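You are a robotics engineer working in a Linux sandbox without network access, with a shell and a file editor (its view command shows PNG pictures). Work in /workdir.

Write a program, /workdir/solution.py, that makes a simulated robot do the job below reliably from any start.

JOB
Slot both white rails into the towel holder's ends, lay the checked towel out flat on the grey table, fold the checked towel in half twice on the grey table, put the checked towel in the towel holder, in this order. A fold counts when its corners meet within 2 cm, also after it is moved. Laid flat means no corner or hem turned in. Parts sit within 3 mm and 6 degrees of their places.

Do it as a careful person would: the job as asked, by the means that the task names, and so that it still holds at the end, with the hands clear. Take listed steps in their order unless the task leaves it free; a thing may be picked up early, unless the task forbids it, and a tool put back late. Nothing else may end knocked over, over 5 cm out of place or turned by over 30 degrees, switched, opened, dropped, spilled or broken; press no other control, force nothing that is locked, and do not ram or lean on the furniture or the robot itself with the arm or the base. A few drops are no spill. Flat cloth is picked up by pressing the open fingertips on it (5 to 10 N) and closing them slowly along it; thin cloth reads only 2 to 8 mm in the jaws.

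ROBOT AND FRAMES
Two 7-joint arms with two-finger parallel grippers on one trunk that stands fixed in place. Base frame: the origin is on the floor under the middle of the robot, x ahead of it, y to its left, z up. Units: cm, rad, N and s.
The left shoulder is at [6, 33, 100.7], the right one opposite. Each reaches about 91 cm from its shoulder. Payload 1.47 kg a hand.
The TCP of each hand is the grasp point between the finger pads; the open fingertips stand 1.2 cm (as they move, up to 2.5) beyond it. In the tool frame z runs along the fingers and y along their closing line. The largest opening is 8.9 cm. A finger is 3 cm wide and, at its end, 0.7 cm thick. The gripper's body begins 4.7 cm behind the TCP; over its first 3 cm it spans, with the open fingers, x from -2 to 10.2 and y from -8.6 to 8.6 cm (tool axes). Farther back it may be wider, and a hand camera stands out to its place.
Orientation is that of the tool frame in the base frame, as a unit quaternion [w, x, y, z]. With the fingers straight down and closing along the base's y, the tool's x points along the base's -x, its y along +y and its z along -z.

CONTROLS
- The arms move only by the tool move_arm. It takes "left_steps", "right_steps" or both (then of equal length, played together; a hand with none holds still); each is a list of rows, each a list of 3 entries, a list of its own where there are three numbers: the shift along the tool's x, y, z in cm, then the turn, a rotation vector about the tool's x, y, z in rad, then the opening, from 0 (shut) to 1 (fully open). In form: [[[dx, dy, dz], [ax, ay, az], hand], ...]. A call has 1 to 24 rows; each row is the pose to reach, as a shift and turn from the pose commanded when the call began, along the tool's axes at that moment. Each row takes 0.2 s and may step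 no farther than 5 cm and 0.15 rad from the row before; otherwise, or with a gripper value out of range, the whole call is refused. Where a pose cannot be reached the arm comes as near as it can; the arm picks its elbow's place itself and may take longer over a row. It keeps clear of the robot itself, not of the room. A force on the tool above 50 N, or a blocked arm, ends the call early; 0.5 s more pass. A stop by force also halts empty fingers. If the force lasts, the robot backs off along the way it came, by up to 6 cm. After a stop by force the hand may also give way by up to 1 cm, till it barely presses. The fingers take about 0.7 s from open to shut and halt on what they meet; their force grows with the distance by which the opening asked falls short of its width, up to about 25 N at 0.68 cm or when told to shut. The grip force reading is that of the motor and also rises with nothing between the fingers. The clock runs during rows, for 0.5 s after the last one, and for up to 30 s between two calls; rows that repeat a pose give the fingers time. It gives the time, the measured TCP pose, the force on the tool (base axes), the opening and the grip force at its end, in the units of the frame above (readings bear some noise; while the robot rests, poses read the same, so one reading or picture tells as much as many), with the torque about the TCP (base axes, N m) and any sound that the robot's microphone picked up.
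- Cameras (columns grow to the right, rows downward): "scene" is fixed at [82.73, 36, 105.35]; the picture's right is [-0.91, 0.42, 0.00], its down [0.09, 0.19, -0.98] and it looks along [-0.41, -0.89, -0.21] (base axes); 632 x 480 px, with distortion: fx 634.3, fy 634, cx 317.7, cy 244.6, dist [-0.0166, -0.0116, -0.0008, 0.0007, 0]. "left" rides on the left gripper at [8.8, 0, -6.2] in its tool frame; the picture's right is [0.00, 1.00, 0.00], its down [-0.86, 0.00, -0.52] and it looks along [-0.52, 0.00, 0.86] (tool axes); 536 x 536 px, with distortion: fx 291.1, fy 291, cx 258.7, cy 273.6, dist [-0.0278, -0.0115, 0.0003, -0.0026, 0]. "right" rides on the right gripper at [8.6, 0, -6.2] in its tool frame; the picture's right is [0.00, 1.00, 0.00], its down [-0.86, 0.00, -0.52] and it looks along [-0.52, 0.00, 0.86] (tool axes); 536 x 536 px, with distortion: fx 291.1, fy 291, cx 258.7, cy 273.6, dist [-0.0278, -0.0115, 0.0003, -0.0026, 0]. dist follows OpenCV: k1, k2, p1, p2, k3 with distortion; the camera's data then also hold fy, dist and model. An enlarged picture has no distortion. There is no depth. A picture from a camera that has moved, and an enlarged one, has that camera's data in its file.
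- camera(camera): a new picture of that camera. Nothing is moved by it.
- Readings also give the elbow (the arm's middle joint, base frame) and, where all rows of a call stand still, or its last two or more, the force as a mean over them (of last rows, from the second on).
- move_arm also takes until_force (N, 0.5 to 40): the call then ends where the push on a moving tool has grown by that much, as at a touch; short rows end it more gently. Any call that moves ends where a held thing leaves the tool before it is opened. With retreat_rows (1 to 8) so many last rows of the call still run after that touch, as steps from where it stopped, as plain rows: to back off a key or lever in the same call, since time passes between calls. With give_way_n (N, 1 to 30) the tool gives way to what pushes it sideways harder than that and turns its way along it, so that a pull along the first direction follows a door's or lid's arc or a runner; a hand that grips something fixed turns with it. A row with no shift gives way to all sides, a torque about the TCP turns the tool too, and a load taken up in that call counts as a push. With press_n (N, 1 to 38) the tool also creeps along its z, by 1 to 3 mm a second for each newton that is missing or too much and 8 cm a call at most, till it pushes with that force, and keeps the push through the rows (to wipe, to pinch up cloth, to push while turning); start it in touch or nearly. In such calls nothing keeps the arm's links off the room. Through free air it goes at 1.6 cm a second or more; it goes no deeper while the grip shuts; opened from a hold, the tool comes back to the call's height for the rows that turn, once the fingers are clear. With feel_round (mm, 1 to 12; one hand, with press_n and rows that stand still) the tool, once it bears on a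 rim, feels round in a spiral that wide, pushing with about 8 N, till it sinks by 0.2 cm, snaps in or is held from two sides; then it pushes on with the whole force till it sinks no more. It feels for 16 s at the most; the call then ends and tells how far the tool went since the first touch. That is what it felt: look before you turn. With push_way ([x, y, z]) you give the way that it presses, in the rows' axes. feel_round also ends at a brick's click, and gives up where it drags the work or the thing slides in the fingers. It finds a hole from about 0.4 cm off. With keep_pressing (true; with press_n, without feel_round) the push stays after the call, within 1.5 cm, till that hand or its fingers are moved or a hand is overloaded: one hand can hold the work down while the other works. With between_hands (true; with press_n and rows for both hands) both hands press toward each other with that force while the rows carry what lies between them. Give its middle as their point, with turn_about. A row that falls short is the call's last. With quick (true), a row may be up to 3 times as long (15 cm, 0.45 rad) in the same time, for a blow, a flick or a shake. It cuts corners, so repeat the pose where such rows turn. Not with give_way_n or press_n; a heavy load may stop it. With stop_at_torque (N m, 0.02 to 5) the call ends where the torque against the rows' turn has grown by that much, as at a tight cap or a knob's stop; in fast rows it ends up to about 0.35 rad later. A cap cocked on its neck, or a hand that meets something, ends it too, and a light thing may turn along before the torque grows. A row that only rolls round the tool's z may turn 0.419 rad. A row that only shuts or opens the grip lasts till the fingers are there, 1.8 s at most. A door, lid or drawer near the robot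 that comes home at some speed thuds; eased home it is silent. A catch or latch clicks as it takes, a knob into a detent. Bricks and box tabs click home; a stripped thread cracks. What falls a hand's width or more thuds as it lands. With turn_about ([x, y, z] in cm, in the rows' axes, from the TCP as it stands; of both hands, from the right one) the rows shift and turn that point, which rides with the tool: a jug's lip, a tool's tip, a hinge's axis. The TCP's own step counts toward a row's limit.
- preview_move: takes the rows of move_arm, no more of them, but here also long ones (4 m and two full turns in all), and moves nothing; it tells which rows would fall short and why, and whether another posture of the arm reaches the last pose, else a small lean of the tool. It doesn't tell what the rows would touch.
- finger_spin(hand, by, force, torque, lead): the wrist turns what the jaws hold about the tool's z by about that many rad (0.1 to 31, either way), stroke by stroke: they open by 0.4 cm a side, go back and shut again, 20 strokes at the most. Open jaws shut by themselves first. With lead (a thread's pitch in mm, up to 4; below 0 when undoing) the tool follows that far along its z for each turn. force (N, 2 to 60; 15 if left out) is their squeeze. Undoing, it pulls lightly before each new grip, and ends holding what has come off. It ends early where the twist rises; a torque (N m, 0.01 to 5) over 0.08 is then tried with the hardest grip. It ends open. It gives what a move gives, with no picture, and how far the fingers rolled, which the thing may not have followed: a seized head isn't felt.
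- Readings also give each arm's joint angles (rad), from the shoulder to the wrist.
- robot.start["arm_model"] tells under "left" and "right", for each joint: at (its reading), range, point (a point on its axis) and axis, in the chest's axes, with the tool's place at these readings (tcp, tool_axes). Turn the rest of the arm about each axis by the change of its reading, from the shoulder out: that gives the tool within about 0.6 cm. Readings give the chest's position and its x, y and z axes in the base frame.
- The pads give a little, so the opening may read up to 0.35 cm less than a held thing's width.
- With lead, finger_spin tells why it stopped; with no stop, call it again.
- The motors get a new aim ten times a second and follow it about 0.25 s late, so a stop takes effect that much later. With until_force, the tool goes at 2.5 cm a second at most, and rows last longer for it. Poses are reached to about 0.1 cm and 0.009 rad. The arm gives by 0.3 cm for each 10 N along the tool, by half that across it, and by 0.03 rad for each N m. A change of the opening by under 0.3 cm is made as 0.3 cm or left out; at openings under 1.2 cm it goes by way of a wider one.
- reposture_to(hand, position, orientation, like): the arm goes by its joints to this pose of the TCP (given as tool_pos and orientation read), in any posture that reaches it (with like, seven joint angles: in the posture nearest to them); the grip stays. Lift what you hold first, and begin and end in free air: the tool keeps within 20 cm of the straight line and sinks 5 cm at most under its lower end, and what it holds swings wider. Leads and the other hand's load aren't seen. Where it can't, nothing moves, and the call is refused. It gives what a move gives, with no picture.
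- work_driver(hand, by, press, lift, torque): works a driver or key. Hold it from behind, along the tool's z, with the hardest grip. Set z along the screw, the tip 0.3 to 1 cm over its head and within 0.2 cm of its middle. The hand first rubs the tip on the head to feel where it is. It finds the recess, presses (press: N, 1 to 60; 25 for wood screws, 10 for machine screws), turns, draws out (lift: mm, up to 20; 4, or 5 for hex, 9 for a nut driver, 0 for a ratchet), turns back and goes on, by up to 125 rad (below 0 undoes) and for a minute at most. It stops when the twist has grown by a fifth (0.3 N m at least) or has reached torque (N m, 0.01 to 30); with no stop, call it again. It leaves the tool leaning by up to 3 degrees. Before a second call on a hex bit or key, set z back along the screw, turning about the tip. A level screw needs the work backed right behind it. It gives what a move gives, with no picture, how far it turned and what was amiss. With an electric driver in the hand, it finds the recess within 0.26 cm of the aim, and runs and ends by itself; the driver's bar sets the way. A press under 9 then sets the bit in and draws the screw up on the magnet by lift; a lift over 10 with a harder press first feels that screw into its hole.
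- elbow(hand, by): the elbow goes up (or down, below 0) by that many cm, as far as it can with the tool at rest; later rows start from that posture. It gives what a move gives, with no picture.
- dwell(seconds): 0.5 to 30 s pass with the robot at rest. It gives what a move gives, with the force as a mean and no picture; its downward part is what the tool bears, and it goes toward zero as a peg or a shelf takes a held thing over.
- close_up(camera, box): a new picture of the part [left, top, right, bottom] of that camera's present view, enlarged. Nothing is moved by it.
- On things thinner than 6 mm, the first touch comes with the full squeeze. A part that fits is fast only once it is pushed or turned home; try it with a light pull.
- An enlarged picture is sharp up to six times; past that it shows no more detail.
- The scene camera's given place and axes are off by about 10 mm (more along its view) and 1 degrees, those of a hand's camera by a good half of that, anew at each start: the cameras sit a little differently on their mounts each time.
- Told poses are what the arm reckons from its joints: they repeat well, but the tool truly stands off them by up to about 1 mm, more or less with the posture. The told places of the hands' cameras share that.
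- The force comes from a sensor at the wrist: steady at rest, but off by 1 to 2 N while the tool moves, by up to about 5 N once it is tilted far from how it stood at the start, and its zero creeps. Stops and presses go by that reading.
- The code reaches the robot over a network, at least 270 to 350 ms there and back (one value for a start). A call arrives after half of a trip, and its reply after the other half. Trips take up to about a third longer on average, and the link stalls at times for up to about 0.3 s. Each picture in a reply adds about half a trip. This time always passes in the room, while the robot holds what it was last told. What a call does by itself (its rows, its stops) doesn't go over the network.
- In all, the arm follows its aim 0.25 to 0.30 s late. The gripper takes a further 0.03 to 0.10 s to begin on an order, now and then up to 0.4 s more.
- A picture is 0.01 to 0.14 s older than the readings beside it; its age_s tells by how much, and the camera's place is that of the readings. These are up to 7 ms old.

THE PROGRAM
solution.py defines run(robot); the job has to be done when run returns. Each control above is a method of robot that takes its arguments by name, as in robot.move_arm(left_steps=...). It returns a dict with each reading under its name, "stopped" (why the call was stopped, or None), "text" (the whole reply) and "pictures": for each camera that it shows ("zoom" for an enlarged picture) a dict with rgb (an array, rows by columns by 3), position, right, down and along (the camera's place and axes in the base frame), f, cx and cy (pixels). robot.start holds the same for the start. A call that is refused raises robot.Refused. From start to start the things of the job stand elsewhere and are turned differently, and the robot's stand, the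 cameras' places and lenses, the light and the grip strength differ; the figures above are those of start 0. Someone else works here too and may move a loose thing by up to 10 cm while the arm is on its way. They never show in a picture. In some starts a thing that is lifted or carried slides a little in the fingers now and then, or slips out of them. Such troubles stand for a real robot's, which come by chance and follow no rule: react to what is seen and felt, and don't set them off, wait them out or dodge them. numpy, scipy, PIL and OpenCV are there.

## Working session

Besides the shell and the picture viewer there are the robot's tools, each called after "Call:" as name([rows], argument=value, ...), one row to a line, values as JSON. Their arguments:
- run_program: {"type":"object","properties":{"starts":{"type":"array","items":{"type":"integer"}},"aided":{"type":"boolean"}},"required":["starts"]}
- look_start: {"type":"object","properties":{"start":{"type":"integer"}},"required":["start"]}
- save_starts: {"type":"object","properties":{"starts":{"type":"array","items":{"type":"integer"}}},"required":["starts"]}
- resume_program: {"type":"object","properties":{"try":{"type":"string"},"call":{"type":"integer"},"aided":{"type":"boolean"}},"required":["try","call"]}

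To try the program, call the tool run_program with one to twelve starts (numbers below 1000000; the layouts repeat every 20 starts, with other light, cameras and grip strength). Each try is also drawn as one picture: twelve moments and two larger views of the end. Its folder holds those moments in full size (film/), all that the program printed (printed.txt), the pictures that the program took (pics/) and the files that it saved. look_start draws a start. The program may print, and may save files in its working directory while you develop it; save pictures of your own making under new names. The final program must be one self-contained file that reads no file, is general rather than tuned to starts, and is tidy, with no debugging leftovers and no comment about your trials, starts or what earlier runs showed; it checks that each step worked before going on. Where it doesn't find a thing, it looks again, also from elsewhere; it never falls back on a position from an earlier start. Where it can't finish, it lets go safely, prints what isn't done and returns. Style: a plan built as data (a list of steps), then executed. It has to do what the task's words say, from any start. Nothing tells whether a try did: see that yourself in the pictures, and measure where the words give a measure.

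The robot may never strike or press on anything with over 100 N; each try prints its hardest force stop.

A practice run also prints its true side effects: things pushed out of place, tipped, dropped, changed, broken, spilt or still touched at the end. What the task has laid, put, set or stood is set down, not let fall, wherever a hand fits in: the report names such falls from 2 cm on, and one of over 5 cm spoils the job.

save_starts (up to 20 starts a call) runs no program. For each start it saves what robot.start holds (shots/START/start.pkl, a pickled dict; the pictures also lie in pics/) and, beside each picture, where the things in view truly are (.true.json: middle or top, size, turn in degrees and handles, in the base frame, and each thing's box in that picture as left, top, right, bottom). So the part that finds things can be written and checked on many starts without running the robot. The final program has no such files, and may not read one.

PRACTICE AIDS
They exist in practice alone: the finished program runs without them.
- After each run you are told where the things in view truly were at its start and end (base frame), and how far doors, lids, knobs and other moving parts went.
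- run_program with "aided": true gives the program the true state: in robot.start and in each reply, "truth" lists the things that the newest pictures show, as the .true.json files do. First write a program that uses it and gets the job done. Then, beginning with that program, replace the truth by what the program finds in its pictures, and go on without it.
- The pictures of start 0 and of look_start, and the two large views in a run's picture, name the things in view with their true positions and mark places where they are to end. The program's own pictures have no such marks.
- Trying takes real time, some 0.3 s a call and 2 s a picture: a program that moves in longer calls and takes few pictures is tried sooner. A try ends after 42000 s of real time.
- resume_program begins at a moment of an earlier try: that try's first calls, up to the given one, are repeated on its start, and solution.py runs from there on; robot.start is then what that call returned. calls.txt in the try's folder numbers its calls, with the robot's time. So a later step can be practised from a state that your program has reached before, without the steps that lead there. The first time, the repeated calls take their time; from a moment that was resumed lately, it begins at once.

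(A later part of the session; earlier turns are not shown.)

```bash
cd /workdir; cat src/40_rails.py
```

```text
# ---------------------------------------------------------------- slotting the rails

ENTRY_TILT = 0.047
ENTRY_SWINGS = (0.0, 0.009, -0.009)
CARRY_CLEARANCE, FINGER_ROOM = 2.0, 4.4
SIGHT_HEIGHT, SIGHT_SHORT, SIGHT_INWARD = 0.8, 1.8, 3.8
END_PLAY = (HOLDER_SIZE[1] - 2 * BOARD - RAIL_SIZE[0]) / 2
SEARCH_SPOTS = [(50, -48), (50, -15), (45, -70), (70, -40), (50, 10)]
HANDOVER_SPOT, HANDOVER_ROLL = np.array([44.0, -4.0, 94.0]), -0.62


def rail_held(point, turn=(0, 0, 0)):
    """A rail in the axes of a hand that grips this point of it, turned so from straight onto its top edge."""
    tool = Rotation.from_euler("zyx", turn).as_matrix() @ np.diag([1.0, -1.0, -1.0])
    return replace(rail_at((0, 0), 0), centre=-np.asarray(point, float) @ tool, axes=tool.T, play=IN_JAWS)


BY_FACES = rail_held([3, 0, 1.1])
BY_EDGES = rail_held([3, -1.65, 0], (0, 0, PI / 2))
BY_FAR_END = rail_held([-8, 0, 1.3], (PI, -0.5, 0))


def hand_for(held, rail, back=0.0, gap=None):
    """The hand's pose that has the rail as held, or so far back from that."""
    axes = rail.axes @ held.axes.T
    return replace(Aim.of(rail.centre - axes @ (held.centre + [0, 0, back]), axes), gap=gap)


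class HolderWork:
    """Keeps track of the holder and slots its rails, with the right hand."""

    def __init__(self, arms, eye):
        self.arms, self.eye = arms, eye
        self.holder = self.overview = self.held = None
        self.loose, self.filled = [], []

    def search(self):
        for spot in SEARCH_SPOTS:
            self.holder = spot_holder(self.eye.look(spot, 55), spot)
            if self.holder:
                return
        raise Trouble("the towel holder is not in sight")

    def view_from_above(self):
        """A picture with the holder in its middle; the holder's rough pose is taken from it."""
        for _ in range(4):
            if self.holder is None:
                self.search()
            before = self.holder
            view = self.eye.look(before.centre, 38, closing_yaw("right", before.centre, heading(before.angle)))
            self.holder = spot_holder(view, before.centre)
            if self.holder:
                self.holder = holder_at(self.holder.centre, nearest_turn(self.holder.angle, before.angle))
                if np.linalg.norm(self.holder.centre - before.centre) < 5:
                    return view
        raise Trouble("the towel holder could not be brought into view")

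    def calibrate(self):
        """Finds how the camera really sits on its mount, from pictures of the holder taken all round."""
        views = [self.view_from_above()]
        bodies = [self.holder] + spot_rails(views[0], self.holder)
        centre = self.holder.centre[:2]
        for turn, distance, aside in ((-PI / 2, 30, 0), (-0.3, 42, 11), (0.3, 42, -11), (PI / 2, 24, 0)):
            yaw = easy_yaw("right", centre) + turn
            views.append(self.eye.look(centre + aside * left_of(heading(yaw)), distance, yaw))
        bodies, mount, shares = fit_bodies(views, bodies, np.zeros(6), True, (20, 12, 6, 3, 2, 2))
        log("calibrated", mount, shares, bodies[0].centre, math.degrees(bodies[0].angle))
        if shares[0] < 0.55 or max(abs(mount) / MOUNT_SPREAD) > 4:
            raise Trouble("the pictures of the towel holder do not agree")
        self.eye.mount, self.holder = mount, bodies[0]

    def inspect(self):
        """Looks where the holder is, whether the rails pushed home are still there, and where loose ones are.

        A loose rail that lies across the holder or near an end comes first, since it is in the other's way.
        """
        self.overview = self.view_from_above()
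        self.holder, share = locate_holder(self.overview, self.holder)
        if share < 0.4:
            raise Trouble("the towel holder's outline could not be made out")
        self.filled = [end for end in self.filled if is_seated(self.overview, self.holder, end)]
        self.loose = sorted(spot_rails(self.overview, self.holder, self.filled), reverse=True,
                            key=lambda rail: abs(math.sin(rail.angle - self.holder.angle)) + abs(self.holder.to_local(rail.centre)[0]) / 20)
        log("inspect", share, self.holder.centre, self.filled, [self.holder.to_local(b.centre) for b in self.loose])

    def choose_way(self):
        """Which slot the first loose rail goes to, the wall that the camera is to be over, and the yaw to grip with.

        The turn on the way is to pass by the other rail, and the wrist is to stay well within its range.
        """
        rail, ways = self.loose[0], []
        for end, half_turns, side in itertools.product({1, -1} - set(self.filled), (0, 1), (1, -1)):
            spot = self.holder.to_world([end * (SLOT_OFFSET - SIGHT_INWARD), 0, 0])
            yaw = nearest_turn(rail.angle + half_turns * PI, easy_yaw("right", rail.centre), 2 * PI)
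            turn = nearest_turn(self.holder.angle + side * PI / 2 - yaw, 0, 2 * PI)
            swept = at_height([spot[:2] + along * heading(yaw + share * turn)
                               for along in range(-10, 11) for share in np.linspace(0, 1, 10)], TABLE_Z)
            crosses = any((abs(other.to_local(swept)[:, :2]) < RAIL_SIZE[:2] / 2 + 0.3).all(1).any()
                          for other in self.loose[1:])
            strain = max(abs(yaw - easy_yaw("right", rail.centre)), abs(yaw + turn - easy_yaw("right", spot)))
            ways.append((strain + 10 * (strain > 2.45) + 2 * crosses + 0.2 * abs(turn), end, side, yaw))
        return min(ways)[1:]

    def examine_rail(self, yaw):
        """The first loose rail's full pose, from pictures of both its sides; its x points against the yaw."""
        rough = rail_at(self.loose[0].centre, yaw + PI)
        views = [self.overview] + [self.eye.look(rough.centre[:2] + aside * left_of(heading(yaw)), 30, yaw)
                                   for aside in (13, -13)]
        slotted = [replace(rail_in_slot(self.holder, end), play=FIXED) for end in self.filled]
        dump("examine", (views, rough, self.loose[1:] + slotted + [self.holder]))
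        rail, share = locate_rail(views, rough, self.loose[1:] + slotted + [self.holder])
        if share < 0.5:
            raise Trouble("the rail could not be made out")
        return rail

    def grip(self, hand, held, rail, width):
        """Comes onto the rail from 4.5 cm away and shuts the jaws on it."""
        arms = self.arms
        arms.go({hand: hand_for(held, rail, 4.5, width + 2.6)})
        if not arms.go({hand: hand_for(held, rail)}, until_force=6):
            raise Trouble("the fingers met something on their way to the rail")
        arms.go({hand: arms.shifted(hand, 0, gap=0)})
        if abs(arms.width(hand) - width) > 0.35:
            raise Trouble("the rail is not in the jaws")
        arms.holding = {hand}

    def draw_from_wall(self, rail, inward):
        """Presses the shut fingertips on a rail, and slides it so far toward the holder's middle."""
        arms, yaw = self.arms, closing_yaw("right", rail.centre, inward)
        top = rail.to_world(BOX_CORNERS * RAIL_SIZE)[:, 2].max()
        arms.go({"right": fingertips_at("right", at_height(rail.centre, RIM_Z + 3), yaw, 0.0)}, rest=1)
        arms.go({"right": fingertips_at("right", at_height(rail.centre, top - 0.3), yaw, 0.0)}, until_force=3)
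        pos, axes = arms.pos("right"), arms.axes("right")
        arms.play([{"right": (pos + share * inward, axes, 0.0)} for share in [0, 0, 0, *np.linspace(0, 1, 12)]], press_n=5)
        arms.go({"right": arms.shifted("right", np.array([0, 0, 5]))})

    def pick_rail(self, yaw):
        """Takes up the first loose rail by its faces, with one end under the camera."""
        rail = self.examine_rail(yaw)
        upright = rail.axes[2, 2] > 0.7
        self.held, width = (BY_FACES, RAIL_SIZE[1]) if upright else (BY_EDGES, RAIL_SIZE[2])
        _, aside, height = self.holder.to_local(hand_for(self.held, rail).pos)
        if width / 2 + FINGER_ROOM > HOLDER_SIZE[1] / 2 - abs(aside) > 0 and height < HOLDER_SIZE[2]:
            self.draw_from_wall(rail, (math.copysign(3.6, aside) - aside) * self.holder.axes[:, 1])
            raise Trouble("the rail lay too near the holder's wall")
        self.arms.go({"right": hand_for(self.held, rail, 10, FULL_GAP)}, rest=1)
        bodies = [replace(rail, play=ON_TABLE if upright else FALLEN)] + self.loose[1:] + [self.holder]
        bodies, _, shares = fit_bodies([self.eye.snap()], bodies, self.eye.mount)
        log("near", shares, rail.to_local(bodies[0].centre), self.holder.to_local(bodies[-1].centre))
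        if shares[0] < 0.4 or np.linalg.norm(bodies[0].centre - rail.centre) > 1.2:
            raise Trouble("the rail is no longer where it was")
        self.grip("right", self.held, rail, width)
        self.lift_clear()
        if not upright:
            self.turn_upright()

    def turn_upright(self):
        """Passes a rail that is held by its edges to the left hand, and takes it back by its faces."""
        arms = self.arms
        level = replace(BY_FACES, centre=HANDOVER_SPOT, axes=level_axes(-PI / 2))
        rolled = level.moved([0, 0, 0, HANDOVER_ROLL, 0, 0])
        arms.go({"right": replace(arms.here("right"), pos=at_height(arms.pos("right"), HANDOVER_SPOT[2]))},
                {"right": hand_for(BY_EDGES, rolled), "left": hand_for(BY_FAR_END, rolled, 14)}, step=3)
        self.grip("left", BY_FAR_END, rolled, RAIL_SIZE[1])
        arms.go({"right": hand_for(BY_EDGES, rolled, gap=7)}, {"right": hand_for(BY_EDGES, rolled, 9)})
        arms.go({"right": hand_for(BY_FACES, level, 12), "left": hand_for(BY_FAR_END, level)})
        self.grip("right", BY_FACES, level, RAIL_SIZE[1])
        self.held = BY_FACES
        arms.go({"left": hand_for(BY_FAR_END, level, gap=4)}, {"left": hand_for(BY_FAR_END, level, 9)},
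                {"left": PARKED["left"]})

    def rail_in_hand(self):
        axes = self.arms.axes("right")
        return replace(self.held, centre=self.arms.pos("right") + axes @ self.held.centre, axes=axes @ self.held.axes)

    def lift_clear(self):
        """Lifts the rail straight up till it is clear of the holder's rim."""
        lowest = self.rail_in_hand().to_world(BOX_CORNERS * RAIL_SIZE)[:, 2].min()
        rise = np.array([0, 0, max(0.0, RIM_Z + CARRY_CLEARANCE - lowest)])
        self.arms.go({"right": self.arms.shifted("right", rise)}, step=1.2)

    def over_slot(self, slot, height, short=0.0, tilt=0.0, inward=0.0, swing=0.0):
        """The move that has the rail's end under the camera so high above the rim and so far short of home.

        slot names the holder's end and the wall that the camera is over. tilt raises the rail's other end and
        swing moves it aside.
        """
        end, side = slot
        axes = self.holder.axes @ level_axes(swing - side * PI / 2) @ Rotation.from_euler("y", tilt).as_matrix()
        corner = self.holder.to_world([end * (SLOT_OFFSET - inward), side * (short - RAIL_SIZE[0] / 2),
                                       HOLDER_SIZE[2] + height])
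        rail = replace(self.held, centre=corner - axes @ (RAIL_SIZE * [0.5, 0, -0.5]), axes=axes)
        return {"right": hand_for(self.held, rail)}

    def carry(self, slot):
        """Brings the rail along the holder, and then turns it across, beside its slot."""
        spot = self.holder.to_world([slot[0] * (SLOT_OFFSET - SIGHT_INWARD), 0, 0])
        lengthwise = self.holder.axes[:, 0] * self.holder.axes[:, 0].dot(spot - self.rail_in_hand().centre)
        self.arms.go({"right": self.arms.shifted("right", lengthwise)},
                     self.over_slot(slot, CARRY_CLEARANCE, SIGHT_SHORT, inward=SIGHT_INWARD), step=2)

    def measure(self):
        """Sees in one picture how the rail sits in the jaws and where the holder is; gives how far the rail slid."""
        if self.arms.width("right") < RAIL_SIZE[1] / 2:
            raise Slipped("the rail has left the jaws")
        expected, views, mount = self.rail_in_hand(), [self.eye.snap()], self.eye.mount
        rail, holder = fit_bodies(views, [expected, holder_at(self.holder.centre, self.holder.angle)], mount, reaches=(40, 20, 10))[0]
        (rail, holder), _, shares = fit_bodies(views, [rail, replace(holder, play=CLOSE_BY)], mount, reaches=(5, 2, 2))
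        log("held", shares, expected.to_local(rail.centre), np.degrees(Rotation.from_matrix(expected.axes.T @ rail.axes).as_rotvec()), self.holder.to_local(holder.centre))
        if min(shares) < 0.4:
            raise Trouble("the rail and its slot could not be made out")
        axes, ends = self.arms.axes("right"), RAIL_SIZE * [[0.5, 0, 0], [-0.5, 0, 0]]
        self.holder = holder
        self.held = replace(rail, centre=(rail.centre - self.arms.pos("right")) @ axes, axes=axes.T @ rail.axes)
        if self.held.to_local([[1.5, 0, 2.5], [-1.5, 0, 2.5]])[:, 2].min() < -RAIL_SIZE[2] / 2 - 0.1:
            raise Trouble("the rail sits too deep in the jaws")
        return np.linalg.norm(rail.to_world(ends) - expected.to_world(ends), axis=1).max()

    def sight(self, slot):
        """Holds the rail just over the rim beside its slot till it is seen to sit still in the jaws.

        The camera stays inside the wall, whose outer face would mirror the table when seen at a glancing angle.
        """
        for _ in range(4):
            self.arms.go(self.over_slot(slot, SIGHT_HEIGHT, SIGHT_SHORT, inward=SIGHT_INWARD), step=1.5, rest=2)
            if self.measure() < 0.7:
                return
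            self.lift_clear()
        raise Trouble("the rail keeps sliding in the jaws")

    def push_home(self, slot, swing):
        """Dips one end of the rail into its slot, sets it against the wall, levels it and lowers it.

        Tells whether it went all the way down.
        """
        arms = self.arms

        def pose(*arguments):
            return self.over_slot(slot, *arguments, swing=swing)

        arms.go(pose(0.45, 0.3, ENTRY_TILT), step=1, rest=1)
        arms.go(pose(0.45, 0.3, ENTRY_TILT), rest=1)
        levelled = pose(-1.1, -END_PLAY / 2)
        arms.go(pose(-0.65, 0.3, ENTRY_TILT), pose(-0.65, -END_PLAY / 2, ENTRY_TILT), levelled,
                step=0.15, until_force=5)
        log("in", swing, arms.pos("right") - levelled["right"].pos, arms.force("right"), arms.readings["right_torque"])
        if arms.pos("right")[2] < levelled["right"].pos[2] + 0.5:
            arms.go(pose(-1.5), pose(FLOOR_Z - RIM_Z - 0.8), step=0.3, until_force=7)
        log("home", arms.pos("right") - pose(FLOOR_Z - RIM_Z)["right"].pos, arms.force("right"))
        return arms.pos("right")[2] < pose(FLOOR_Z - RIM_Z)["right"].pos[2] + 0.45

    def stand_back(self):
        """Stands the held rail lengthwise in the holder, away from the other loose one."""
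        aside = sum(-math.copysign(4.0, self.holder.to_local(other.centre)[1]) for other in self.loose[1:])
        angle = nearest_turn(self.holder.angle, easy_yaw("right", self.holder.centre) + PI)
        spot = self.holder.to_world([0, aside, 0])
        self.lift_clear()
        self.arms.go({"right": hand_for(self.held, rail_at(spot, angle, RIM_Z + CARRY_CLEARANCE))}, step=2)
        self.arms.go({"right": hand_for(self.held, rail_at(spot, angle, FLOOR_Z - 1))}, step=0.4, until_force=6)

    def insert(self, slot):
        """Tries the rail in its slot, each time measured afresh and swung a little differently."""
        self.carry(slot)
        for swing in ENTRY_SWINGS:
            self.sight(slot)
            if self.push_home(slot, swing):
                return
            self.lift_clear()
        raise Trouble("the rail does not go into its slot")

    def slot_rail(self):
        """Slots a loose rail; if it will not go in, it is stood back in the holder."""
        arms = self.arms
        if not self.loose:
            raise Trouble("no loose rail is in sight")
        end, side, yaw = self.choose_way()
        try:
            self.pick_rail(yaw)
            self.insert((end, side))
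            self.filled.append(end)
        except Trouble as trouble:
            if arms.holding == {"right"} and not isinstance(trouble, Slipped):
                self.stand_back()
            raise
        finally:
            arms.holding.clear()
            arms.go({"right": arms.shifted("right", 0, gap=arms.width("right") + 2.6)},
                    {"right": arms.shifted("right", np.array([0, 0, 10]))})

    def fill(self, count):
        """Slots another rail, unless so many are in already."""
        if len(self.filled) < count:
            self.slot_rail()
            self.inspect()
        self.require(count)

    def require(self, count):
        if len(self.filled) < count:
            raise Trouble("a rail is not seen in its slot")

    def confirm(self):
        """Looks afresh where the holder is and that both rails are in."""
        self.inspect()
        self.require(2)
```

```bash
cd /workdir; cat src/30_holder.py; sed -n '1,/^class Cloth/p' src/50_cloth.py
```

```text
# ---------------------------------------------------------------- seeing the holder and the rails

HOLDER_SIZE = np.array([34.0, 23.0, 5.0])
BOARD = 0.8
FLOOR_Z, RIM_Z = TABLE_Z + BOARD, TABLE_Z + HOLDER_SIZE[2]
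SLOT_OFFSET, SLOT_WIDTH, RIB = 15.6, 1.8, 0.4
RAIL_SIZE, RAIL_ROUNDING = np.array([21.2, 1.4, 4.2]), 0.13
MOUNT_SPREAD = np.array([0.01, 0.01, 0.01, 0.5, 0.5, 0.8])
BOX_EDGES = [(a, a | bit) for a in range(8) for bit in (1, 2, 4) if not a & bit]
BOX_CORNERS = np.array([[(k >> axis & 1) - 0.5 for axis in range(3)] for k in range(8)])


FIXED = (0.0,) * 6
ON_TABLE = (1.0, 1.0, 0.0, 0.0, 0.0, 0.1)
CLOSE_BY = (0.5, 0.5, 0.2, 0.003, 0.003, 0.02)
IN_JAWS = (1.0, 0.2, 0.5, 0.0, 0.05, 0.0)
FALLEN = (1.0, 1.0, 1.0, 0.03, 0.1, 0.1)


@dataclass
class Body:
    """A rigid thing made of boxes, each a middle and a size in the thing's own axes.

    The thing reaches by rounding beyond its boxes. play tells how freely it may be shifted along and
    turned about its axes to fit a picture.
    """
    boxes: list
    white: bool
    centre: np.ndarray
    axes: np.ndarray
    rounding: float = 0.0
    play: tuple = ON_TABLE

    @property
    def angle(self):
        return angle_of(self.axes[:, 0])

    def moved(self, change):
        return replace(self, centre=self.to_world(change[:3]),
                       axes=self.axes @ Rotation.from_rotvec(change[3:]).as_matrix())

    def to_world(self, local):
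        return self.centre + np.asarray(local) @ self.axes.T

    def to_local(self, points):
        return (np.asarray(points) - self.centre) @ self.axes

    def depth(self, origin, rays):
        """How far along each ray the thing is met, or infinity."""
        start, rays = self.to_local(origin), rays @ self.axes + 1e-12
        nearest = np.full(len(rays), np.inf)
        for middle, size in self.boxes:
            one, other = (middle - size / 2 - start) / rays, (middle + size / 2 - start) / rays
            enter, leave = np.minimum(one, other).max(1), np.maximum(one, other).min(1)
            nearest = np.where((enter < leave) & (enter > 0), np.minimum(nearest, enter), nearest)
        return nearest

    def edge_points(self, spacing):
        """Points along the edges and the edges' directions there, in the thing's own axes."""
        points, ways = [], []
        for middle, size in self.boxes:
            corners = middle + BOX_CORNERS * size
            for a, b in BOX_EDGES:
                span = corners[b] - corners[a]
                count = max(5, int(np.linalg.norm(span) / spacing))
                points.append(corners[a] + span * np.linspace(0, 1, count + 2)[1:-1, None])
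                ways.append(np.tile(unit(span), (count, 1)))
        return np.concatenate(points), np.concatenate(ways)


def level_axes(angle):
    return Rotation.from_euler("z", angle).as_matrix()


def holder_at(centre, angle):
    length, width, height = HOLDER_SIZE
    boxes = [([0, 0, BOARD / 2], [length, width, BOARD])]
    for side in (1, -1):
        boxes.append(([0, side * (width - BOARD) / 2, height / 2], [length, BOARD, height]))
        for end in (1, -1):
            boxes.append(([end * (SLOT_OFFSET + (SLOT_WIDTH + RIB) / 2), side * (width - 3 * BOARD) / 2, height / 2],
                          [RIB, BOARD, height]))
    return Body(list(np.array(boxes, float)), False, at_height(centre, TABLE_Z), level_axes(angle))


def rail_at(centre, angle, ground=FLOOR_Z):
    return Body([(np.zeros(3), RAIL_SIZE - 2 * RAIL_ROUNDING)], True, at_height(centre, ground + RAIL_SIZE[2] / 2),
                level_axes(angle), RAIL_ROUNDING)


def rail_in_slot(holder, end):
    return rail_at(holder.to_world([end * SLOT_OFFSET, 0, 0]), holder.angle + PI / 2)


def is_wood(tones):
    red, yellow = tones[..., 0], tones[..., 1]
    return (red > 0.12) & (yellow > 0.05) & (yellow < 1.6 * red)


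def spot_holder(view, near):
    """A rough pose of the holder, or None."""
    chart = Chart(near, 50, 0.4)
    tones, seen = chart.draw(view, TABLE_Z + 2.5)
    wood = ndimage.binary_fill_holes(chart.tidy(chart.tidy(is_wood(tones) & seen, 0.4, 0.8), 2.8, 0.4))
    patches = chart.patches(chart.tidy(wood, 0.4, 3.0), 150)
    return holder_at(*chart.box_round(patches[0])[:2]) if patches else None


def locate_holder(view, rough):
    """The holder fitted to a picture, and the share of its outline found.

    A slotted rail hides the end of the floor, so the lengthwise place is first taken from the walls' tops.
    """
    holder = fit_bodies([view], [rough], view.mount, reaches=(16, 8))[0][0]
    along = np.arange(-22, 22.01, 0.1)
    tops = [[(x, side * (HOLDER_SIZE[1] - BOARD) / 2, HOLDER_SIZE[2]) for x in along] for side in (1, -1)]
    tones, seen = view.tones(holder.to_world(tops))
    wooden = np.where(seen, np.clip(tones[..., 0] / 0.1 - 1, -1, 1), 0).sum(0)
    shift = max(np.arange(-3.5, 3.51, 0.1), key=lambda x: wooden[abs(along - x) < HOLDER_SIZE[0] / 2].sum())
    bodies, _, shares = fit_bodies([view], [holder.moved([shift, 0, 0, 0, 0, 0])], view.mount, reaches=(4, 2, 2))
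    return bodies[0], shares[0]


def is_seated(view, holder, end):
    """Whether the outline of a rail is seen down in this slot."""
    home = rail_in_slot(holder, end)
    (rail, _), _, (share, _) = fit_bodies([view], [home, replace(holder, play=FIXED)], view.mount, reaches=(4, 2))
    log("  end", end, share, home.to_local(rail.centre), math.degrees(rail.angle - home.angle))
    return share > 0.45 and np.linalg.norm(rail.centre - home.centre) < 0.4 and abs(nearest_turn(rail.angle - home.angle, 0)) < 0.025


def spot_rails(view, holder, filled=()):
    """Rough poses of the loose rails in and about the holder: bright bars, sought in every direction."""
    chart = Chart(holder.centre, 34, 0.25)
    tones, seen = chart.draw(view, FLOOR_Z + RAIL_SIZE[2] - 0.5)
    blue = tones[..., 2] - tones[..., 1]
    wood = is_wood(tones) & seen
    if not wood.any():
        return []
    inside = chart.fill(rectangle(holder.centre, holder.angle, HOLDER_SIZE[0] + 6, HOLDER_SIZE[1]))
    levels = [min(np.median(blue[wood]), -0.2), 0.0, max(np.percentile(blue[inside & seen], 98), 0.2)]
    white = np.where(seen, np.interp(blue, levels, [0, 0.55, 1]), 0.55).astype(np.float32)
    for end in filled:
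        inside &= ~chart.fill(rectangle(rail_in_slot(holder, end).centre, holder.angle, 5, HOLDER_SIZE[1]))
    stencil = Chart((0, 0), 13, chart.cell)
    shapes = list(itertools.product(holder.angle + np.radians(np.arange(0, 180, 3)), RAIL_SIZE[1:]))
    scores = []
    for angle, width in shapes:
        bar = stencil.fill(rectangle((0, 0), angle, RAIL_SIZE[0], width))
        tips = stencil.fill(rectangle((0, 0), angle, RAIL_SIZE[0] + 2, width)) & ~bar
        flanks = [stencil.fill(rectangle(side * (width / 2 + 1.4) * left_of(heading(angle)), angle, RAIL_SIZE[0], 1.4))
                  for side in (1, -1)]
        bar, tips, *flanks = (cv2.filter2D(white, -1, np.float32(part / part.sum())) for part in [bar, tips] + flanks)
        scores.append((bar - 0.85 * np.maximum(*flanks) - 0.15 * np.minimum(*flanks) - 0.1 * tips) * inside)
    scores, rails = np.array(scores), []
    while len(rails) + len(filled) < 2 and scores.max() > 0.2:
        k, row, column = np.unravel_index(scores.argmax(), scores.shape)
        log("  spotted", float(scores.max()), shapes[k][1])
        rails.append(rail_at(chart.points[row, column], shapes[k][0]))
        scores[:, chart.fill(rectangle(rails[-1].centre, shapes[k][0], 2 * RAIL_SIZE[0], 5.0))] = 0
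    return rails


def resting_poses(view, rough):
    """How a rail spotted in this picture may rest: on edge or on its side, each end on the floor or propped up."""
    lens = view.pose()[0]
    rays = rough.to_world(RAIL_SIZE * [[0.5, 0, 0.4], [-0.5, 0, 0.4]]) - lens
    for roll, height in ((0.0, RAIL_SIZE[2]), (-PI / 2, RAIL_SIZE[1])):
        for props in ((0, 0), (0, 4.2), (4.2, 0), (0, 2), (2, 0), (4.2, 4.2)):
            tops = lens + rays * ((FLOOR_Z + height + np.array(props) - lens[2]) / rays[:, 2])[:, None]
            along = unit(tops[0] - tops[1])
            axes = level_axes(angle_of(along)) @ Rotation.from_euler("xy", [roll, -math.asin(along[2])]).as_matrix()
            yield replace(rough, centre=tops.mean(0) - [0, 0, height / 2], axes=axes, play=FALLEN)


def locate_rail(views, rough, others):
    """The pose of a loose rail that fits the pictures best, and the share of its outline found."""
    best, best_share = None, 0.0
    for guess in resting_poses(views[0], rough):
        bodies, _, shares = fit_bodies(views, [guess] + others, views[0].mount, reaches=(14, 7, 3, 2))
        log("  guess", shares[0], others[-1].to_local(bodies[0].centre), bodies[0].axes[2])
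        if shares[0] > best_share:
            best, best_share = bodies[0], shares[0]
        if best_share > 0.85:
            break
    return best, best_share


def paleness(colours, black=30):
    """High for white and grey, low for wood and for what is darker than black."""
    return colours[..., 2] / (colours[..., 0] + black)


def find_steps(colours, by_hue, black):
    """Where each row of colours steps from dark or wooden to pale, and whether it does."""
    if by_hue:
        profiles = 200 * paleness(ndimage.gaussian_filter1d(colours, 3.0, axis=1), black)
    else:
        change = colours[:, -6:].mean(1) - colours[:, :6].mean(1)
        profiles = np.einsum("ijk,ik->ij", colours, change) / (np.linalg.norm(change, axis=1, keepdims=True) + 1)
        profiles *= (paleness(colours[:, -6:].mean(1), black) > paleness(colours[:, :6].mean(1), black) + 0.06)[:, None]
    slopes = ndimage.gaussian_filter1d(profiles, 3.0, order=1)
    peaks = slopes[:, 8:-8].argmax(1) + 8
    before, top, after = (slopes[np.arange(len(peaks)), peaks + k] for k in (-1, 0, 1))
    return (peaks + 0.5 * (before - after) / np.minimum(before - 2 * top + after, -1e-6),
            (top > 0.8) & (top >= before) & (top >= after))


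def match_edges(view, mount, bodies, reach):
    """Finds, within reach pixels of where the bodies' outlines should be, where they are in the picture.

    Gives for each body its outline points (own axes), the pixels found, the outline's normals there,
    and the number of points that were sought.
    """
    place, _ = view.pose(mount)
    offsets = np.arange(-reach - 2, reach + 2.01, 0.25)
    matches = []
    for body in bodies:
        local, ways = body.edge_points(0.6)
        points, ways = body.to_world(local), ways @ body.axes.T
        rays = points - place
        aside = np.cross(rays, ways)
        aside *= (np.linalg.norm(rays, axis=1) / view.focal[0] / (np.linalg.norm(aside, axis=1) + 1e-9))[:, None]

        def pale_at(shift):
            depths = np.array([other.depth(place, rays + shift * aside) for other in bodies])
            whites = np.array([other.white for other in bodies])[depths.argmin(0)]
            return np.where(np.isinf(depths.min(0)), 1.0, whites)

        rise = pale_at(0.05) - pale_at(-0.05)
        hidden = np.min([other.depth(place, rays) for other in bodies], axis=0) < 0.999
        pixels = view.project(points, mount)
        usable = (rise != 0) & (rise == pale_at(2.5) - pale_at(-2.5)) & ~hidden & view.clear(pixels)
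        if not usable.any():
            matches.append((local[:0], pixels[:0], pixels[:0], 0))
            continue
        tangents = view.project(points + 0.1 * ways, mount) - pixels
        normals = tangents[:, ::-1] * [-1, 1] / (np.linalg.norm(tangents, axis=1, keepdims=True) + 1e-9)
        normals *= np.sign(np.sum(normals * (view.project(points + aside, mount) - pixels), 1) * rise)[:, None]
        local, pixels, normals = local[usable], pixels[usable], normals[usable]
        rim = view.project(points + body.rounding * aside / np.linalg.norm(aside, axis=1, keepdims=True), mount)
        bulge = abs(np.sum((rim[usable] - pixels) * normals, 1))
        lines = pixels[:, None] + (offsets - bulge[:, None])[..., None] * normals[:, None]
        shifts, good = find_steps(view.colours(lines), reach > 2, 30 if body.white else 3)
        matches.append((local[good], (pixels + (offsets[0] + 0.25 * shifts[:, None]) * normals)[good], normals[good], len(local)))
    return matches


def fit_bodies(views, bodies, mount, calibrate=False, reaches=(8, 4, 2, 2)):
    """Shifts and turns the bodies on the table till their outlines fit the pictures.

    With calibrate, the camera's mount is fitted too. Gives the bodies, the mount, and for each body the
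    share of its outline that was found in its place.
    """
    scale = np.concatenate([body.play for body in bodies] + [MOUNT_SPREAD * calibrate])
    free = scale > 0
    for reach in reaches:
        matches = [match_edges(view, mount, bodies, reach) for view in views]

        def unpack(values):
            changes = np.zeros(len(scale))
            changes[free] = values * scale[free]
            return [body.moved(change) for body, change in zip(bodies, changes.reshape(-1, 6))], mount + changes[-6:]

        def misses(values):
            moved, trial = unpack(values)
            return [np.concatenate([np.sum((view.project(body.to_world(found[k][0]), trial) - found[k][1]) *
                                           found[k][2], 1) for view, found in zip(views, matches)])
                    for k, body in enumerate(moved)]

        def cost(values):
            miss = np.concatenate(misses(values))
            return np.concatenate([miss / (1 + (8 * miss / reach)**2)**0.25, 0.2 * reach * values,
                                   math.sqrt(2 * reach) * unpack(values)[1] / MOUNT_SPREAD])

        values = optimize.least_squares(cost, np.zeros(free.sum()), max_nfev=20).x
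        shares = [np.sum(abs(miss) < 1.4) / max(12, sum(found[k][3] for found in matches))
                  for k, miss in enumerate(misses(values))]
        bodies, mount = unpack(values)
    return bodies, mount, shares


# ---------------------------------------------------------------- seeing the towel and the free table

TOWEL_LENGTH, TOWEL_WIDTH = 47.2, 33.2
CLOTH_Z = TABLE_Z + 0.2
OUTLINE_STEP = 0.15
TRUE_CORNER = 1.5
CHECK_SIZE = 5.93
Stripes = collections.namedtuple("Stripes", "corner ways offsets stray")


def is_yellow(tones):
    return (tones[..., 1] > 0.38) & (tones[..., 1] > 1.9 * tones[..., 0])


def fit_line(points):
    """A point on the line through the points, its direction from the first to the last, and their scatter."""
    middle = points.mean(0)
    _, spread, ways = np.linalg.svd(points - middle, full_matrices=False)
    return middle, ways[0] * math.copysign(1.0, ways[0] @ (points[-1] - points[0])), spread[1] / math.sqrt(len(points))


def crossing(one, other):
    """Where two lines, each a point and a direction, meet."""
    return one[0] + one[1] * ((other[0] - one[0]) @ left_of(other[1])) / (one[1] @ left_of(other[1]) + 1e-9)


def side_lengths(corners):
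    return np.linalg.norm(corners - np.roll(corners, -1, 0), axis=1)


@dataclass
class Corner:
    """A pointed place of the towel's outline; its edges lead anticlockwise and clockwise from the tip.

    The lower the flaw, the more it looks like a true corner that lies flat.
    """
    tip: np.ndarray
    edges: np.ndarray
    flaw: float

    @property
    def inward(self):
        return unit(self.edges.sum(0))


class Cloth:
```

```bash
cd /workdir; ls; cat dev/build.sh; wc -l src/*; bash dev/build.sh final; python3 dev/undef.py; wc -l solution.py
```

```text
dev
pics
runs
shots
solution.py
src
start0
tmp
#!/bin/bash
# build.sh [dev files appended] | final
cd /workdir
if [ "$1" == final ]; then cat src/*.py | grep -v -E '^\s*(log|dump|truth)\(' > solution.py; else cat src/*.py dev/log.py $@ > solution.py; fi
python3 -c "import ast;ast.parse(open('solution.py').read())"; date
    76 src/00_head.py
   249 src/10_arms.py
   146 src/20_view.py
   282 src/30_holder.py
   306 src/40_rails.py
   269 src/50_cloth.py
   533 src/60_towel.py
   230 src/70_folds.py
   184 src/80_stow.py
    92 src/90_plan.py
  2367 total
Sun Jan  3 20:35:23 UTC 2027
undefined set()
unused {'force'}
unknown attrs set()
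2297 solution.py
```

```bash
cd /workdir; cat src/00_head.py src/90_plan.py; cat dev/log.py; cat dev/h31.py
```

```text
"""Slot two rails into a towel holder, spread a towel, fold it twice and lay it in the holder.

Lengths are in cm, angles in rad, forces in N; places are in the robot's base frame.
"""
import collections
import contextlib
import itertools
import math
from dataclasses import dataclass, replace
from functools import partial
from typing import Callable

import cv2
import numpy as np
from scipy import ndimage, optimize
from scipy.spatial.transform import Rotation

PI = math.pi
HANDS = ("left", "right")
TABLE_Z = 74.0


class Trouble(Exception):
    """A step did not go as planned."""


class Slipped(Trouble):
    """A hand has lost what it held."""


class Missed(Trouble):
    """The jaws have shut without what they were to take."""


class OutOfReach(Trouble):
    """An arm has stopped short of its pose."""


def unit(v):
    v = np.asarray(v, float)
    return v / np.linalg.norm(v)


def heading(angle):
    return np.array([math.cos(angle), math.sin(angle)])


def angle_of(v):
    return math.atan2(v[1], v[0])


def left_of(v):
    return np.array([-v[1], v[0]])


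def at_height(xy, z):
    xy = np.asarray(xy, float)[..., :2]
    return np.concatenate([xy, np.full(xy.shape[:-1] + (1,), float(z))], axis=-1)


def nearest_turn(angle, near, period=PI):
    """The angle, give or take whole periods, that lies closest to near."""
    return angle + period * round((near - angle) / period)


def excess(value, least, most):
    """How far a value lies outside a range."""
    return abs(value - np.clip(value, least, most))


def rectangle(centre, angle, length, width):
    along = heading(angle)
    signs = np.array([[1, 1], [-1, 1], [-1, -1], [1, -1]]) / 2
    return np.asarray(centre)[:2] + signs[:, :1] * length * along + signs[:, 1:] * width * left_of(along)


# ---------------------------------------------------------------- the plan

PATIENCE = 2400.0


@dataclass
class Step:
    """act raises Trouble unless it has worked. The hands are then freed, and the work goes back to a named step.

    Where back_to names several, they take turns from one failure to the next.
    """
    name: str
    act: Callable
    free_hands: Callable
    back_to: list
    tries: int = 8


def clear_away(arms):
    """Opens both hands and takes them away from the work."""
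    arms.holding.clear()
    arms.go({hand: arms.shifted(hand, 0, FULL_GAP) for hand in HANDS})
    arms.park()


def make_plan(arms):
    eye = Eye(arms)
    work, spreader = HolderWork(arms, eye), Spreader(arms, eye)
    folder = Folder(arms, spreader)
    stower = Stower(arms, folder, work)
    clear, put_down = partial(clear_away, arms), spreader.put_down
    log(keep(arms, eye, work, spreader, folder, stower))
    aside, rails, survey = "take the hands aside", "find the rails", "find room on the table"
    hang, flat, stowed = "take the towel by a corner", "lay the towel flat", "see that it lies folded in the holder"
    half, quarter = "see that the first fold meets", "see that the second fold meets"
    return [
        Step(aside, arms.park, clear, [aside]),
        Step("calibrate the camera", work.calibrate, clear, [aside]),
        Step(rails, work.inspect, clear, [rails]),
        Step("slot the first rail", partial(work.fill, 1), clear, [rails]),
        Step("slot the second rail", partial(work.fill, 2), clear, [rails]),
        Step(survey, lambda: spreader.survey(work.holder), clear, [survey]),
        Step(hang, spreader.take_corner, put_down, [hang]),
        Step("take the opposite corner", spreader.take_diagonal, put_down, [hang], 12),
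        Step("take it by a hem", spreader.take_hem, put_down, [hang], 12),
        Step("lay it down by that hem", spreader.lay_back, put_down, [hang]),
        Step(flat, spreader.lay_flat, put_down, [hang]),
        Step("pinch its middle", folder.pinch_single, put_down, [flat]),
        Step("fold it in half", partial(folder.fold, FIRST_FOLD), put_down, [hang]),
        Step(half, partial(folder.check, HALF), clear, [half, hang]),
        Step("pinch its new middle", folder.pinch_double, put_down, [half, hang], 12),
        Step("fold it in half again", partial(folder.fold, SECOND_FOLD), put_down, [hang]),
        Step("look at the holder again", stower.confirm_holder, clear, [rails]),
        Step(quarter, partial(folder.check, QUARTER), clear, [quarter, hang]),
        Step("slide the folded towel up to the holder", stower.line_up, clear, [quarter]),
        Step("gather its closed edge", stower.scoop, clear, [quarter]),
        Step("draw it into the holder", stower.tow, put_down, [quarter]),
        Step(stowed, stower.check, clear, [stowed, hang]),
        Step("take the hands clear", clear, clear, [stowed]),
    ]


def execute(plan, arms):
    """Works through the plan; gives the steps that are left undone."""
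    names, failures, index = [step.name for step in plan], collections.Counter(), 0
    while index < len(plan):
        step = plan[index]
        try:
            log(begin(step))
            step.act()
            index += 1
        except Trouble as trouble:
            print(f"Could not {step.name}: {trouble}.")
            log("TROUBLE", repr(trouble))
            with contextlib.suppress(Trouble):
                step.free_hands()
            index = names.index(step.back_to[failures[step.name] % len(step.back_to)])
            failures[step.name] += 1
            if failures[step.name] == step.tries or arms.readings["t"] > PATIENCE:
                break
    return plan[index:]


def run(robot):
    arms = Arms(robot)
    undone = execute(make_plan(arms), arms)
    if undone:
        with contextlib.suppress(Trouble):
            clear_away(arms)
        print("Not done: " + "; ".join(step.name for step in undone) + ".")
    else:
        print("The rails are slotted, and the folded towel is in the holder.")


import pickle
LOG = open('log.txt', 'w')
np.set_printoptions(precision=2, suppress=True, linewidth=250, legacy='1.25')
def _r(a): return round(a, 2) if isinstance(a, float) else [_r(b) for b in a] if isinstance(a, (list, tuple)) else a
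def log(*a):
    if a and a[0] is not None: print(*map(_r, a), file=LOG, flush=True)
_N = [0]
_KINDS = (View, Body, Spot, Table, Chart, Corner)
def _plain(o):
    if isinstance(o, (list, tuple)): return [_plain(b) for b in o]
    if isinstance(o, _KINDS): return dict({k: _plain(v) for k, v in o.__dict__.items()}, _class=type(o).__name__)
    return o
def _unplain(o):
    if isinstance(o, list): return [_unplain(b) for b in o]
    if isinstance(o, dict) and '_class' in o:
        x = object.__new__(globals()[o['_class']]); x.__dict__.update({k: _unplain(v) for k, v in o.items() if k != '_class'}); return x
    return o
def dump(name, o):
    _N[0] += 1; pickle.dump(_plain(o), open(f'dump_{_N[0]:02d}_{name}.pkl', 'wb'))
_ARMS = []
_STATE = ['mount', 'holder', 'held', 'filled', 'table', 'lane', 'where', 'hems', 'hem_near', 'strung_out', 'trail', 'landing', 'packet', 'crease', 'half', 'flap', 'turns', 'way', 'margins', 'shear', 'top_corner']
def keep(*things): _ARMS[:] = things
def begin(step):
    t = _ARMS[0].readings['t']
    log('STEP', step.name, t)
    pickle.dump([{k: _plain(v) for k, v in x.__dict__.items() if k in _STATE} for x in _ARMS[1:]], open(f'state_{t:06.1f}.pkl', 'wb'))
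def restore(state):
    for x, d in zip(_ARMS[1:], state): x.__dict__.update({k: _unplain(v) for k, v in d.items()})
def truth(cam='right'):
    r = _ARMS[0].call('camera', camera=cam) if cam == 'scene' else _ARMS[0].readings
    t = [t for t in r.get('truth', []) if t['name'] == 'checked towel']
    if t:
        C = np.array(t[0]['own_corners'])
        log('   TRUTH', (C - [*C.mean(0)[:2], 74]).round(1).tolist(), C.mean(0)[:2], t[0]['lies_open'], t[0]['top_z'], 'pairs', np.array([np.linalg.norm(C[i] - C[j]) for i, j in ((0, 3), (1, 2), (0, 1), (3, 2), (0, 2), (1, 3))]).round(1))
        return C
_SCENE = []
def peek(point, w=60, tag=''):
    arms = _ARMS[0]
    if not _SCENE: _SCENE.append(View(arms.call('camera', camera='scene')['pictures']['scene'], np.zeros(6)))
    u, v = _SCENE[0].project(np.asarray(point, float)[None])[0]
    u, v = np.clip(u, w, 631 - w), np.clip(v, w * .75, 479 - w * .75)
    r = arms.call('close_up', camera='scene', box=[int(u - w), int(v - w * .75), int(u + w), int(v + w * .75)])
    log('peek', tag, r.get('t', arms.readings['t']))
def shot(hand, tag=''):
    _ARMS[0].call('close_up', camera=hand, box=[149, 197, 369, 417]); log('shot', tag, hand, _ARMS[0].readings['t'], _ARMS[0].fingertips(hand), _ARMS[0].width(hand))
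_begin = begin
def begin(step):
    t = _ARMS[0].readings['t']
    if t > CAP and ('a corner' in step.name or 'rail' in step.name): raise SystemError('time')
    if t > CAP + 250 and 'flat' in step.name: raise SystemError('time')
    _begin(step)
CAP = 800
def run(robot):
    arms = Arms(robot)
    plan = make_plan(arms)
    try:
        print([s.name for s in execute(plan, arms)])
    except SystemError: print('time cap')
```

```bash
cd /workdir; cat src/*.py | grep -n -E '^\s*(log|dump|truth)\(' | cut -c1-200; python3 -m pyflakes solution.py 2>&1 | head -20; grep -n -i -E "truth|log\(|dump|shot|peek|trial|start [0-9]|earlier|TODO|debug" solution.py | head -20
```

```text
275:                log("SHORT", reply["t"], reached, len(part), self._away(part[reached]), [line for line in reply["text"].splitlines() if "out of reach" in line], [reply[hand + "_joint angles"] for 
317:            log("REPOSTURE", hand, self.readings["t"], self.pos(hand), self.readings[hand + "_joint angles"])
320:            log("   ->", self.readings["t"], self.pos(hand), self.readings[hand + "_joint angles"])
599:    log("  end", end, share, home.to_local(rail.centre), math.degrees(rail.angle - home.angle))
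629:        log("  spotted", float(scores.max()), shapes[k][1])
652:        log("  guess", shares[0], others[-1].to_local(bodies[0].centre), bodies[0].axes[2])
820:        log("calibrated", mount, shares, bodies[0].centre, math.degrees(bodies[0].angle))
837:        log("inspect", share, self.holder.centre, self.filled, [self.holder.to_local(b.centre) for b in self.loose])
863:        dump("examine", (views, rough, self.loose[1:] + slotted + [self.holder]))
902:        log("near", shares, rail.to_local(bodies[0].centre), self.holder.to_local(bodies[-1].centre))
962:        log("held", shares, expected.to_local(rail.centre), np.degrees(Rotation.from_matrix(expected.axes.T @ rail.axes).as_rotvec()), self.holder.to_local(holder.centre))
999:        log("in", swing, arms.pos("right") - levelled["right"].pos, arms.force("right"), arms.readings["right_torque"])
1002:        log("home", arms.pos("right") - pose(FLOOR_Z - RIM_Z)["right"].pos, arms.force("right"))
1194:            log("hem?", corner.tip, corner.flaw, scatter, covered, band.max() - first)
1324:            log("spot", centres[j], math.degrees(angles[k]), float(costs[k, j]), [float(self.room(Spot(centres[j], angles[k]).border(*extent), to).min()) for to, _, extent in zones], np.array([np
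1390:        log("pinch", [(hand, arms.fingertips(hand), arms.width(hand), arms.force(hand)[2], arms.here(hand).lean) for hand in places])
1405:        log("  moved", self.arms.readings["t"], [(hand, self.arms.fingertips(hand), self.arms.width(hand)) for hand in sorted(self.arms.holding)])
1462:                dump("cloth", (view, self.where))
1471:                log("cloth", cloth.centre, cloth.area, [round(c.flaw, 1) for c in cloth.corners()[:4]])
1480:        dump("cloth", (view, point))
1481:        truth()
1516:            log("grip", hand, cost, point, yaw, self.turns[hand])
1573:        log("hem near", self.hem_near, self.hems)
1592:            log("tail", corner.tip, corner.flaw, np.linalg.norm(corner.tip - line.centre))
1602:        log("taut", span, self.arms.force("left"), self.arms.force("right"))
1612:        truth('scene')
1615:        truth('scene')
1630:            log("flaps", [(np.round(spot.locate(c.tip), 1), c.flaw) for c in corners[:5]])
1659:        truth('scene')
1675:        log("dragged", [(hand, self.arms.fingertips(hand), self.arms.force(hand), self.arms.here(hand).lean) for hand in HANDS])
1722:            log("relay", hem.centre, hem.angle, insets, beyond)
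1742:        log("turn over")
1758:        log("far hem", hem.centre, hem.angle, np.linalg.norm(left - right), [hem.locate(point)[0] for point in between])
1766:        log("smooth", slack, short)
1796:            log("flick", hand, spot.centre, run, self.arms.fingertips(hand), self.arms.here(hand).lean)
1801:            log("ear", self.arms.fingertips(hand), self.arms.width(hand))
1804:                log("peeled", self.arms.width(hand))
1822:        truth()
1823:        log("flat?", side_lengths(corners), stray, [self.cloth.gap_to(corner) for corner in corners], corners.ravel())
1925:        log("crease", self.crease.centre, math.degrees(self.crease.angle), "skew", 1000 * (self.turns["left"] - fold.turn))
1932:        log("margins", self.margins)
1947:            log("pinch", [(hand, self.arms.fingertips(hand), self.arms.width(hand), self.arms.force(hand)[2])])
1972:        truth('scene')
2014:        truth('scene')
2029:        log("landing", landing.centre, math.degrees(landing.angle), lean)
2031:        log("hover", [self.arms.readings[hand + "_joint angles"] for hand in HANDS])
2032:        truth('scene')
2034:        log("laid", [self.arms.readings[hand + "_joint angles"] for hand in HANDS])
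2035:        truth('scene')
2042:        log("left", [self.arms.readings[hand + "_joint angles"] for hand in HANDS])
2052:        dump("packet", self.packet)
2072:        log("proud", beyond, beside, "lag", lag)
2083:        log("spread", spread, "stray white", stripes.stray, top.tip)
2084:        log("folded", sides, stray, (length, width), corners.ravel())
2085:        truth()
2186:        log("slid", arms.fingertips("right"), arms.force("right"), arms.here("right").lean)
2196:        log("route", self.route.home.centre, math.degrees(self.route.home.angle), self.route.bend, gate.centre, self.route_cost(self.route))
2199:            log("at gate?", gate.locate(packet.centre), nearest_turn(packet.angle - gate.angle, 0, 2 * PI))
2219:            truth()
2238:        log("scooping", arms.fingertips("right"), arms.width("right"), arms.force("right"), arms.here("right").lean)
2241:        log("scoop", arms.fingertips("right"), arms.width("right"))
2243:        log(shot("right", "scoop"))
2258:        truth('scene')
2260:        truth('scene')
2262:        log("stow force", self.arms.force("right"))
2263:        truth('scene')
2270:        log("in holder", self.route.home.locate(self.folder.packet.centre), self.folder.packet.angle - self.route.home.angle)
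2307:    log(keep(arms, eye, work, spreader, folder, stower))
2344:            log(begin(step))
2349:            log("TROUBLE", repr(trouble))
python3.13: No module named pyflakes
331:    red, green, blue = np.moveaxis(np.log(colours + 4.0), -1, 0)
731:            moved, trial = unpack(values)
732:            return [np.concatenate([np.sum((view.project(body.to_world(found[k][0]), trial) - found[k][1]) *
1219:            trials = [heading(inward + turn) for turn in np.linspace(-0.12, 0.12, 49)]
1220:            counts = np.array([np.histogram(white @ way % CHECK_SIZE, 120, (0, CHECK_SIZE))[0] for way in trials], float)
1222:            ways[k], offsets[k] = trials[best], (place + 0.5) / 120 * CHECK_SIZE
```

Call:
look_start(start=0)

```text
t: 0.0
left_tool_pos: [45.76, -6.71, 102.38]
left_orientation: [0.0, 0.0, 1.0, 0.0]
left_wrist_force: [0.0, 0.0, 0.0]
left_torque: [0.0, 0.0, 0.0]
left_gripper_width: 8.89
left_finger_force: 0.1
left_joint angles: [0.588, 0.3, 0.237, 1.504, -0.072, 1.346, -2.311]
left_elbow: [16.61, 24.51, 127.2]
right_tool_pos: [18.6, -70.98, 98.81]
right_orientation: [-0.001, 0.0, 1.0, 0.001]
right_wrist_force: [0.0, 0.0, 0.0]
right_torque: [0.0, 0.0, 0.0]
right_gripper_width: 8.89
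right_finger_force: 0.0
right_joint angles: [-1.236, -0.244, -0.014, 2.234, -0.003, 1.152, 1.895]
right_elbow: [5.32, -31.2, 130.41]
chest position: [0.02, 0.0, 100.7]
chest axes: [[1.0, 0.0, 0.0], [0.0, 1.0, 0.0], [0.0, 0.0, 1.0]]
pictures: runs/109_start0/pics/000_scene.png, runs/109_start0/pics/000_right.png, runs/109_start0/pics/000_left.png
```

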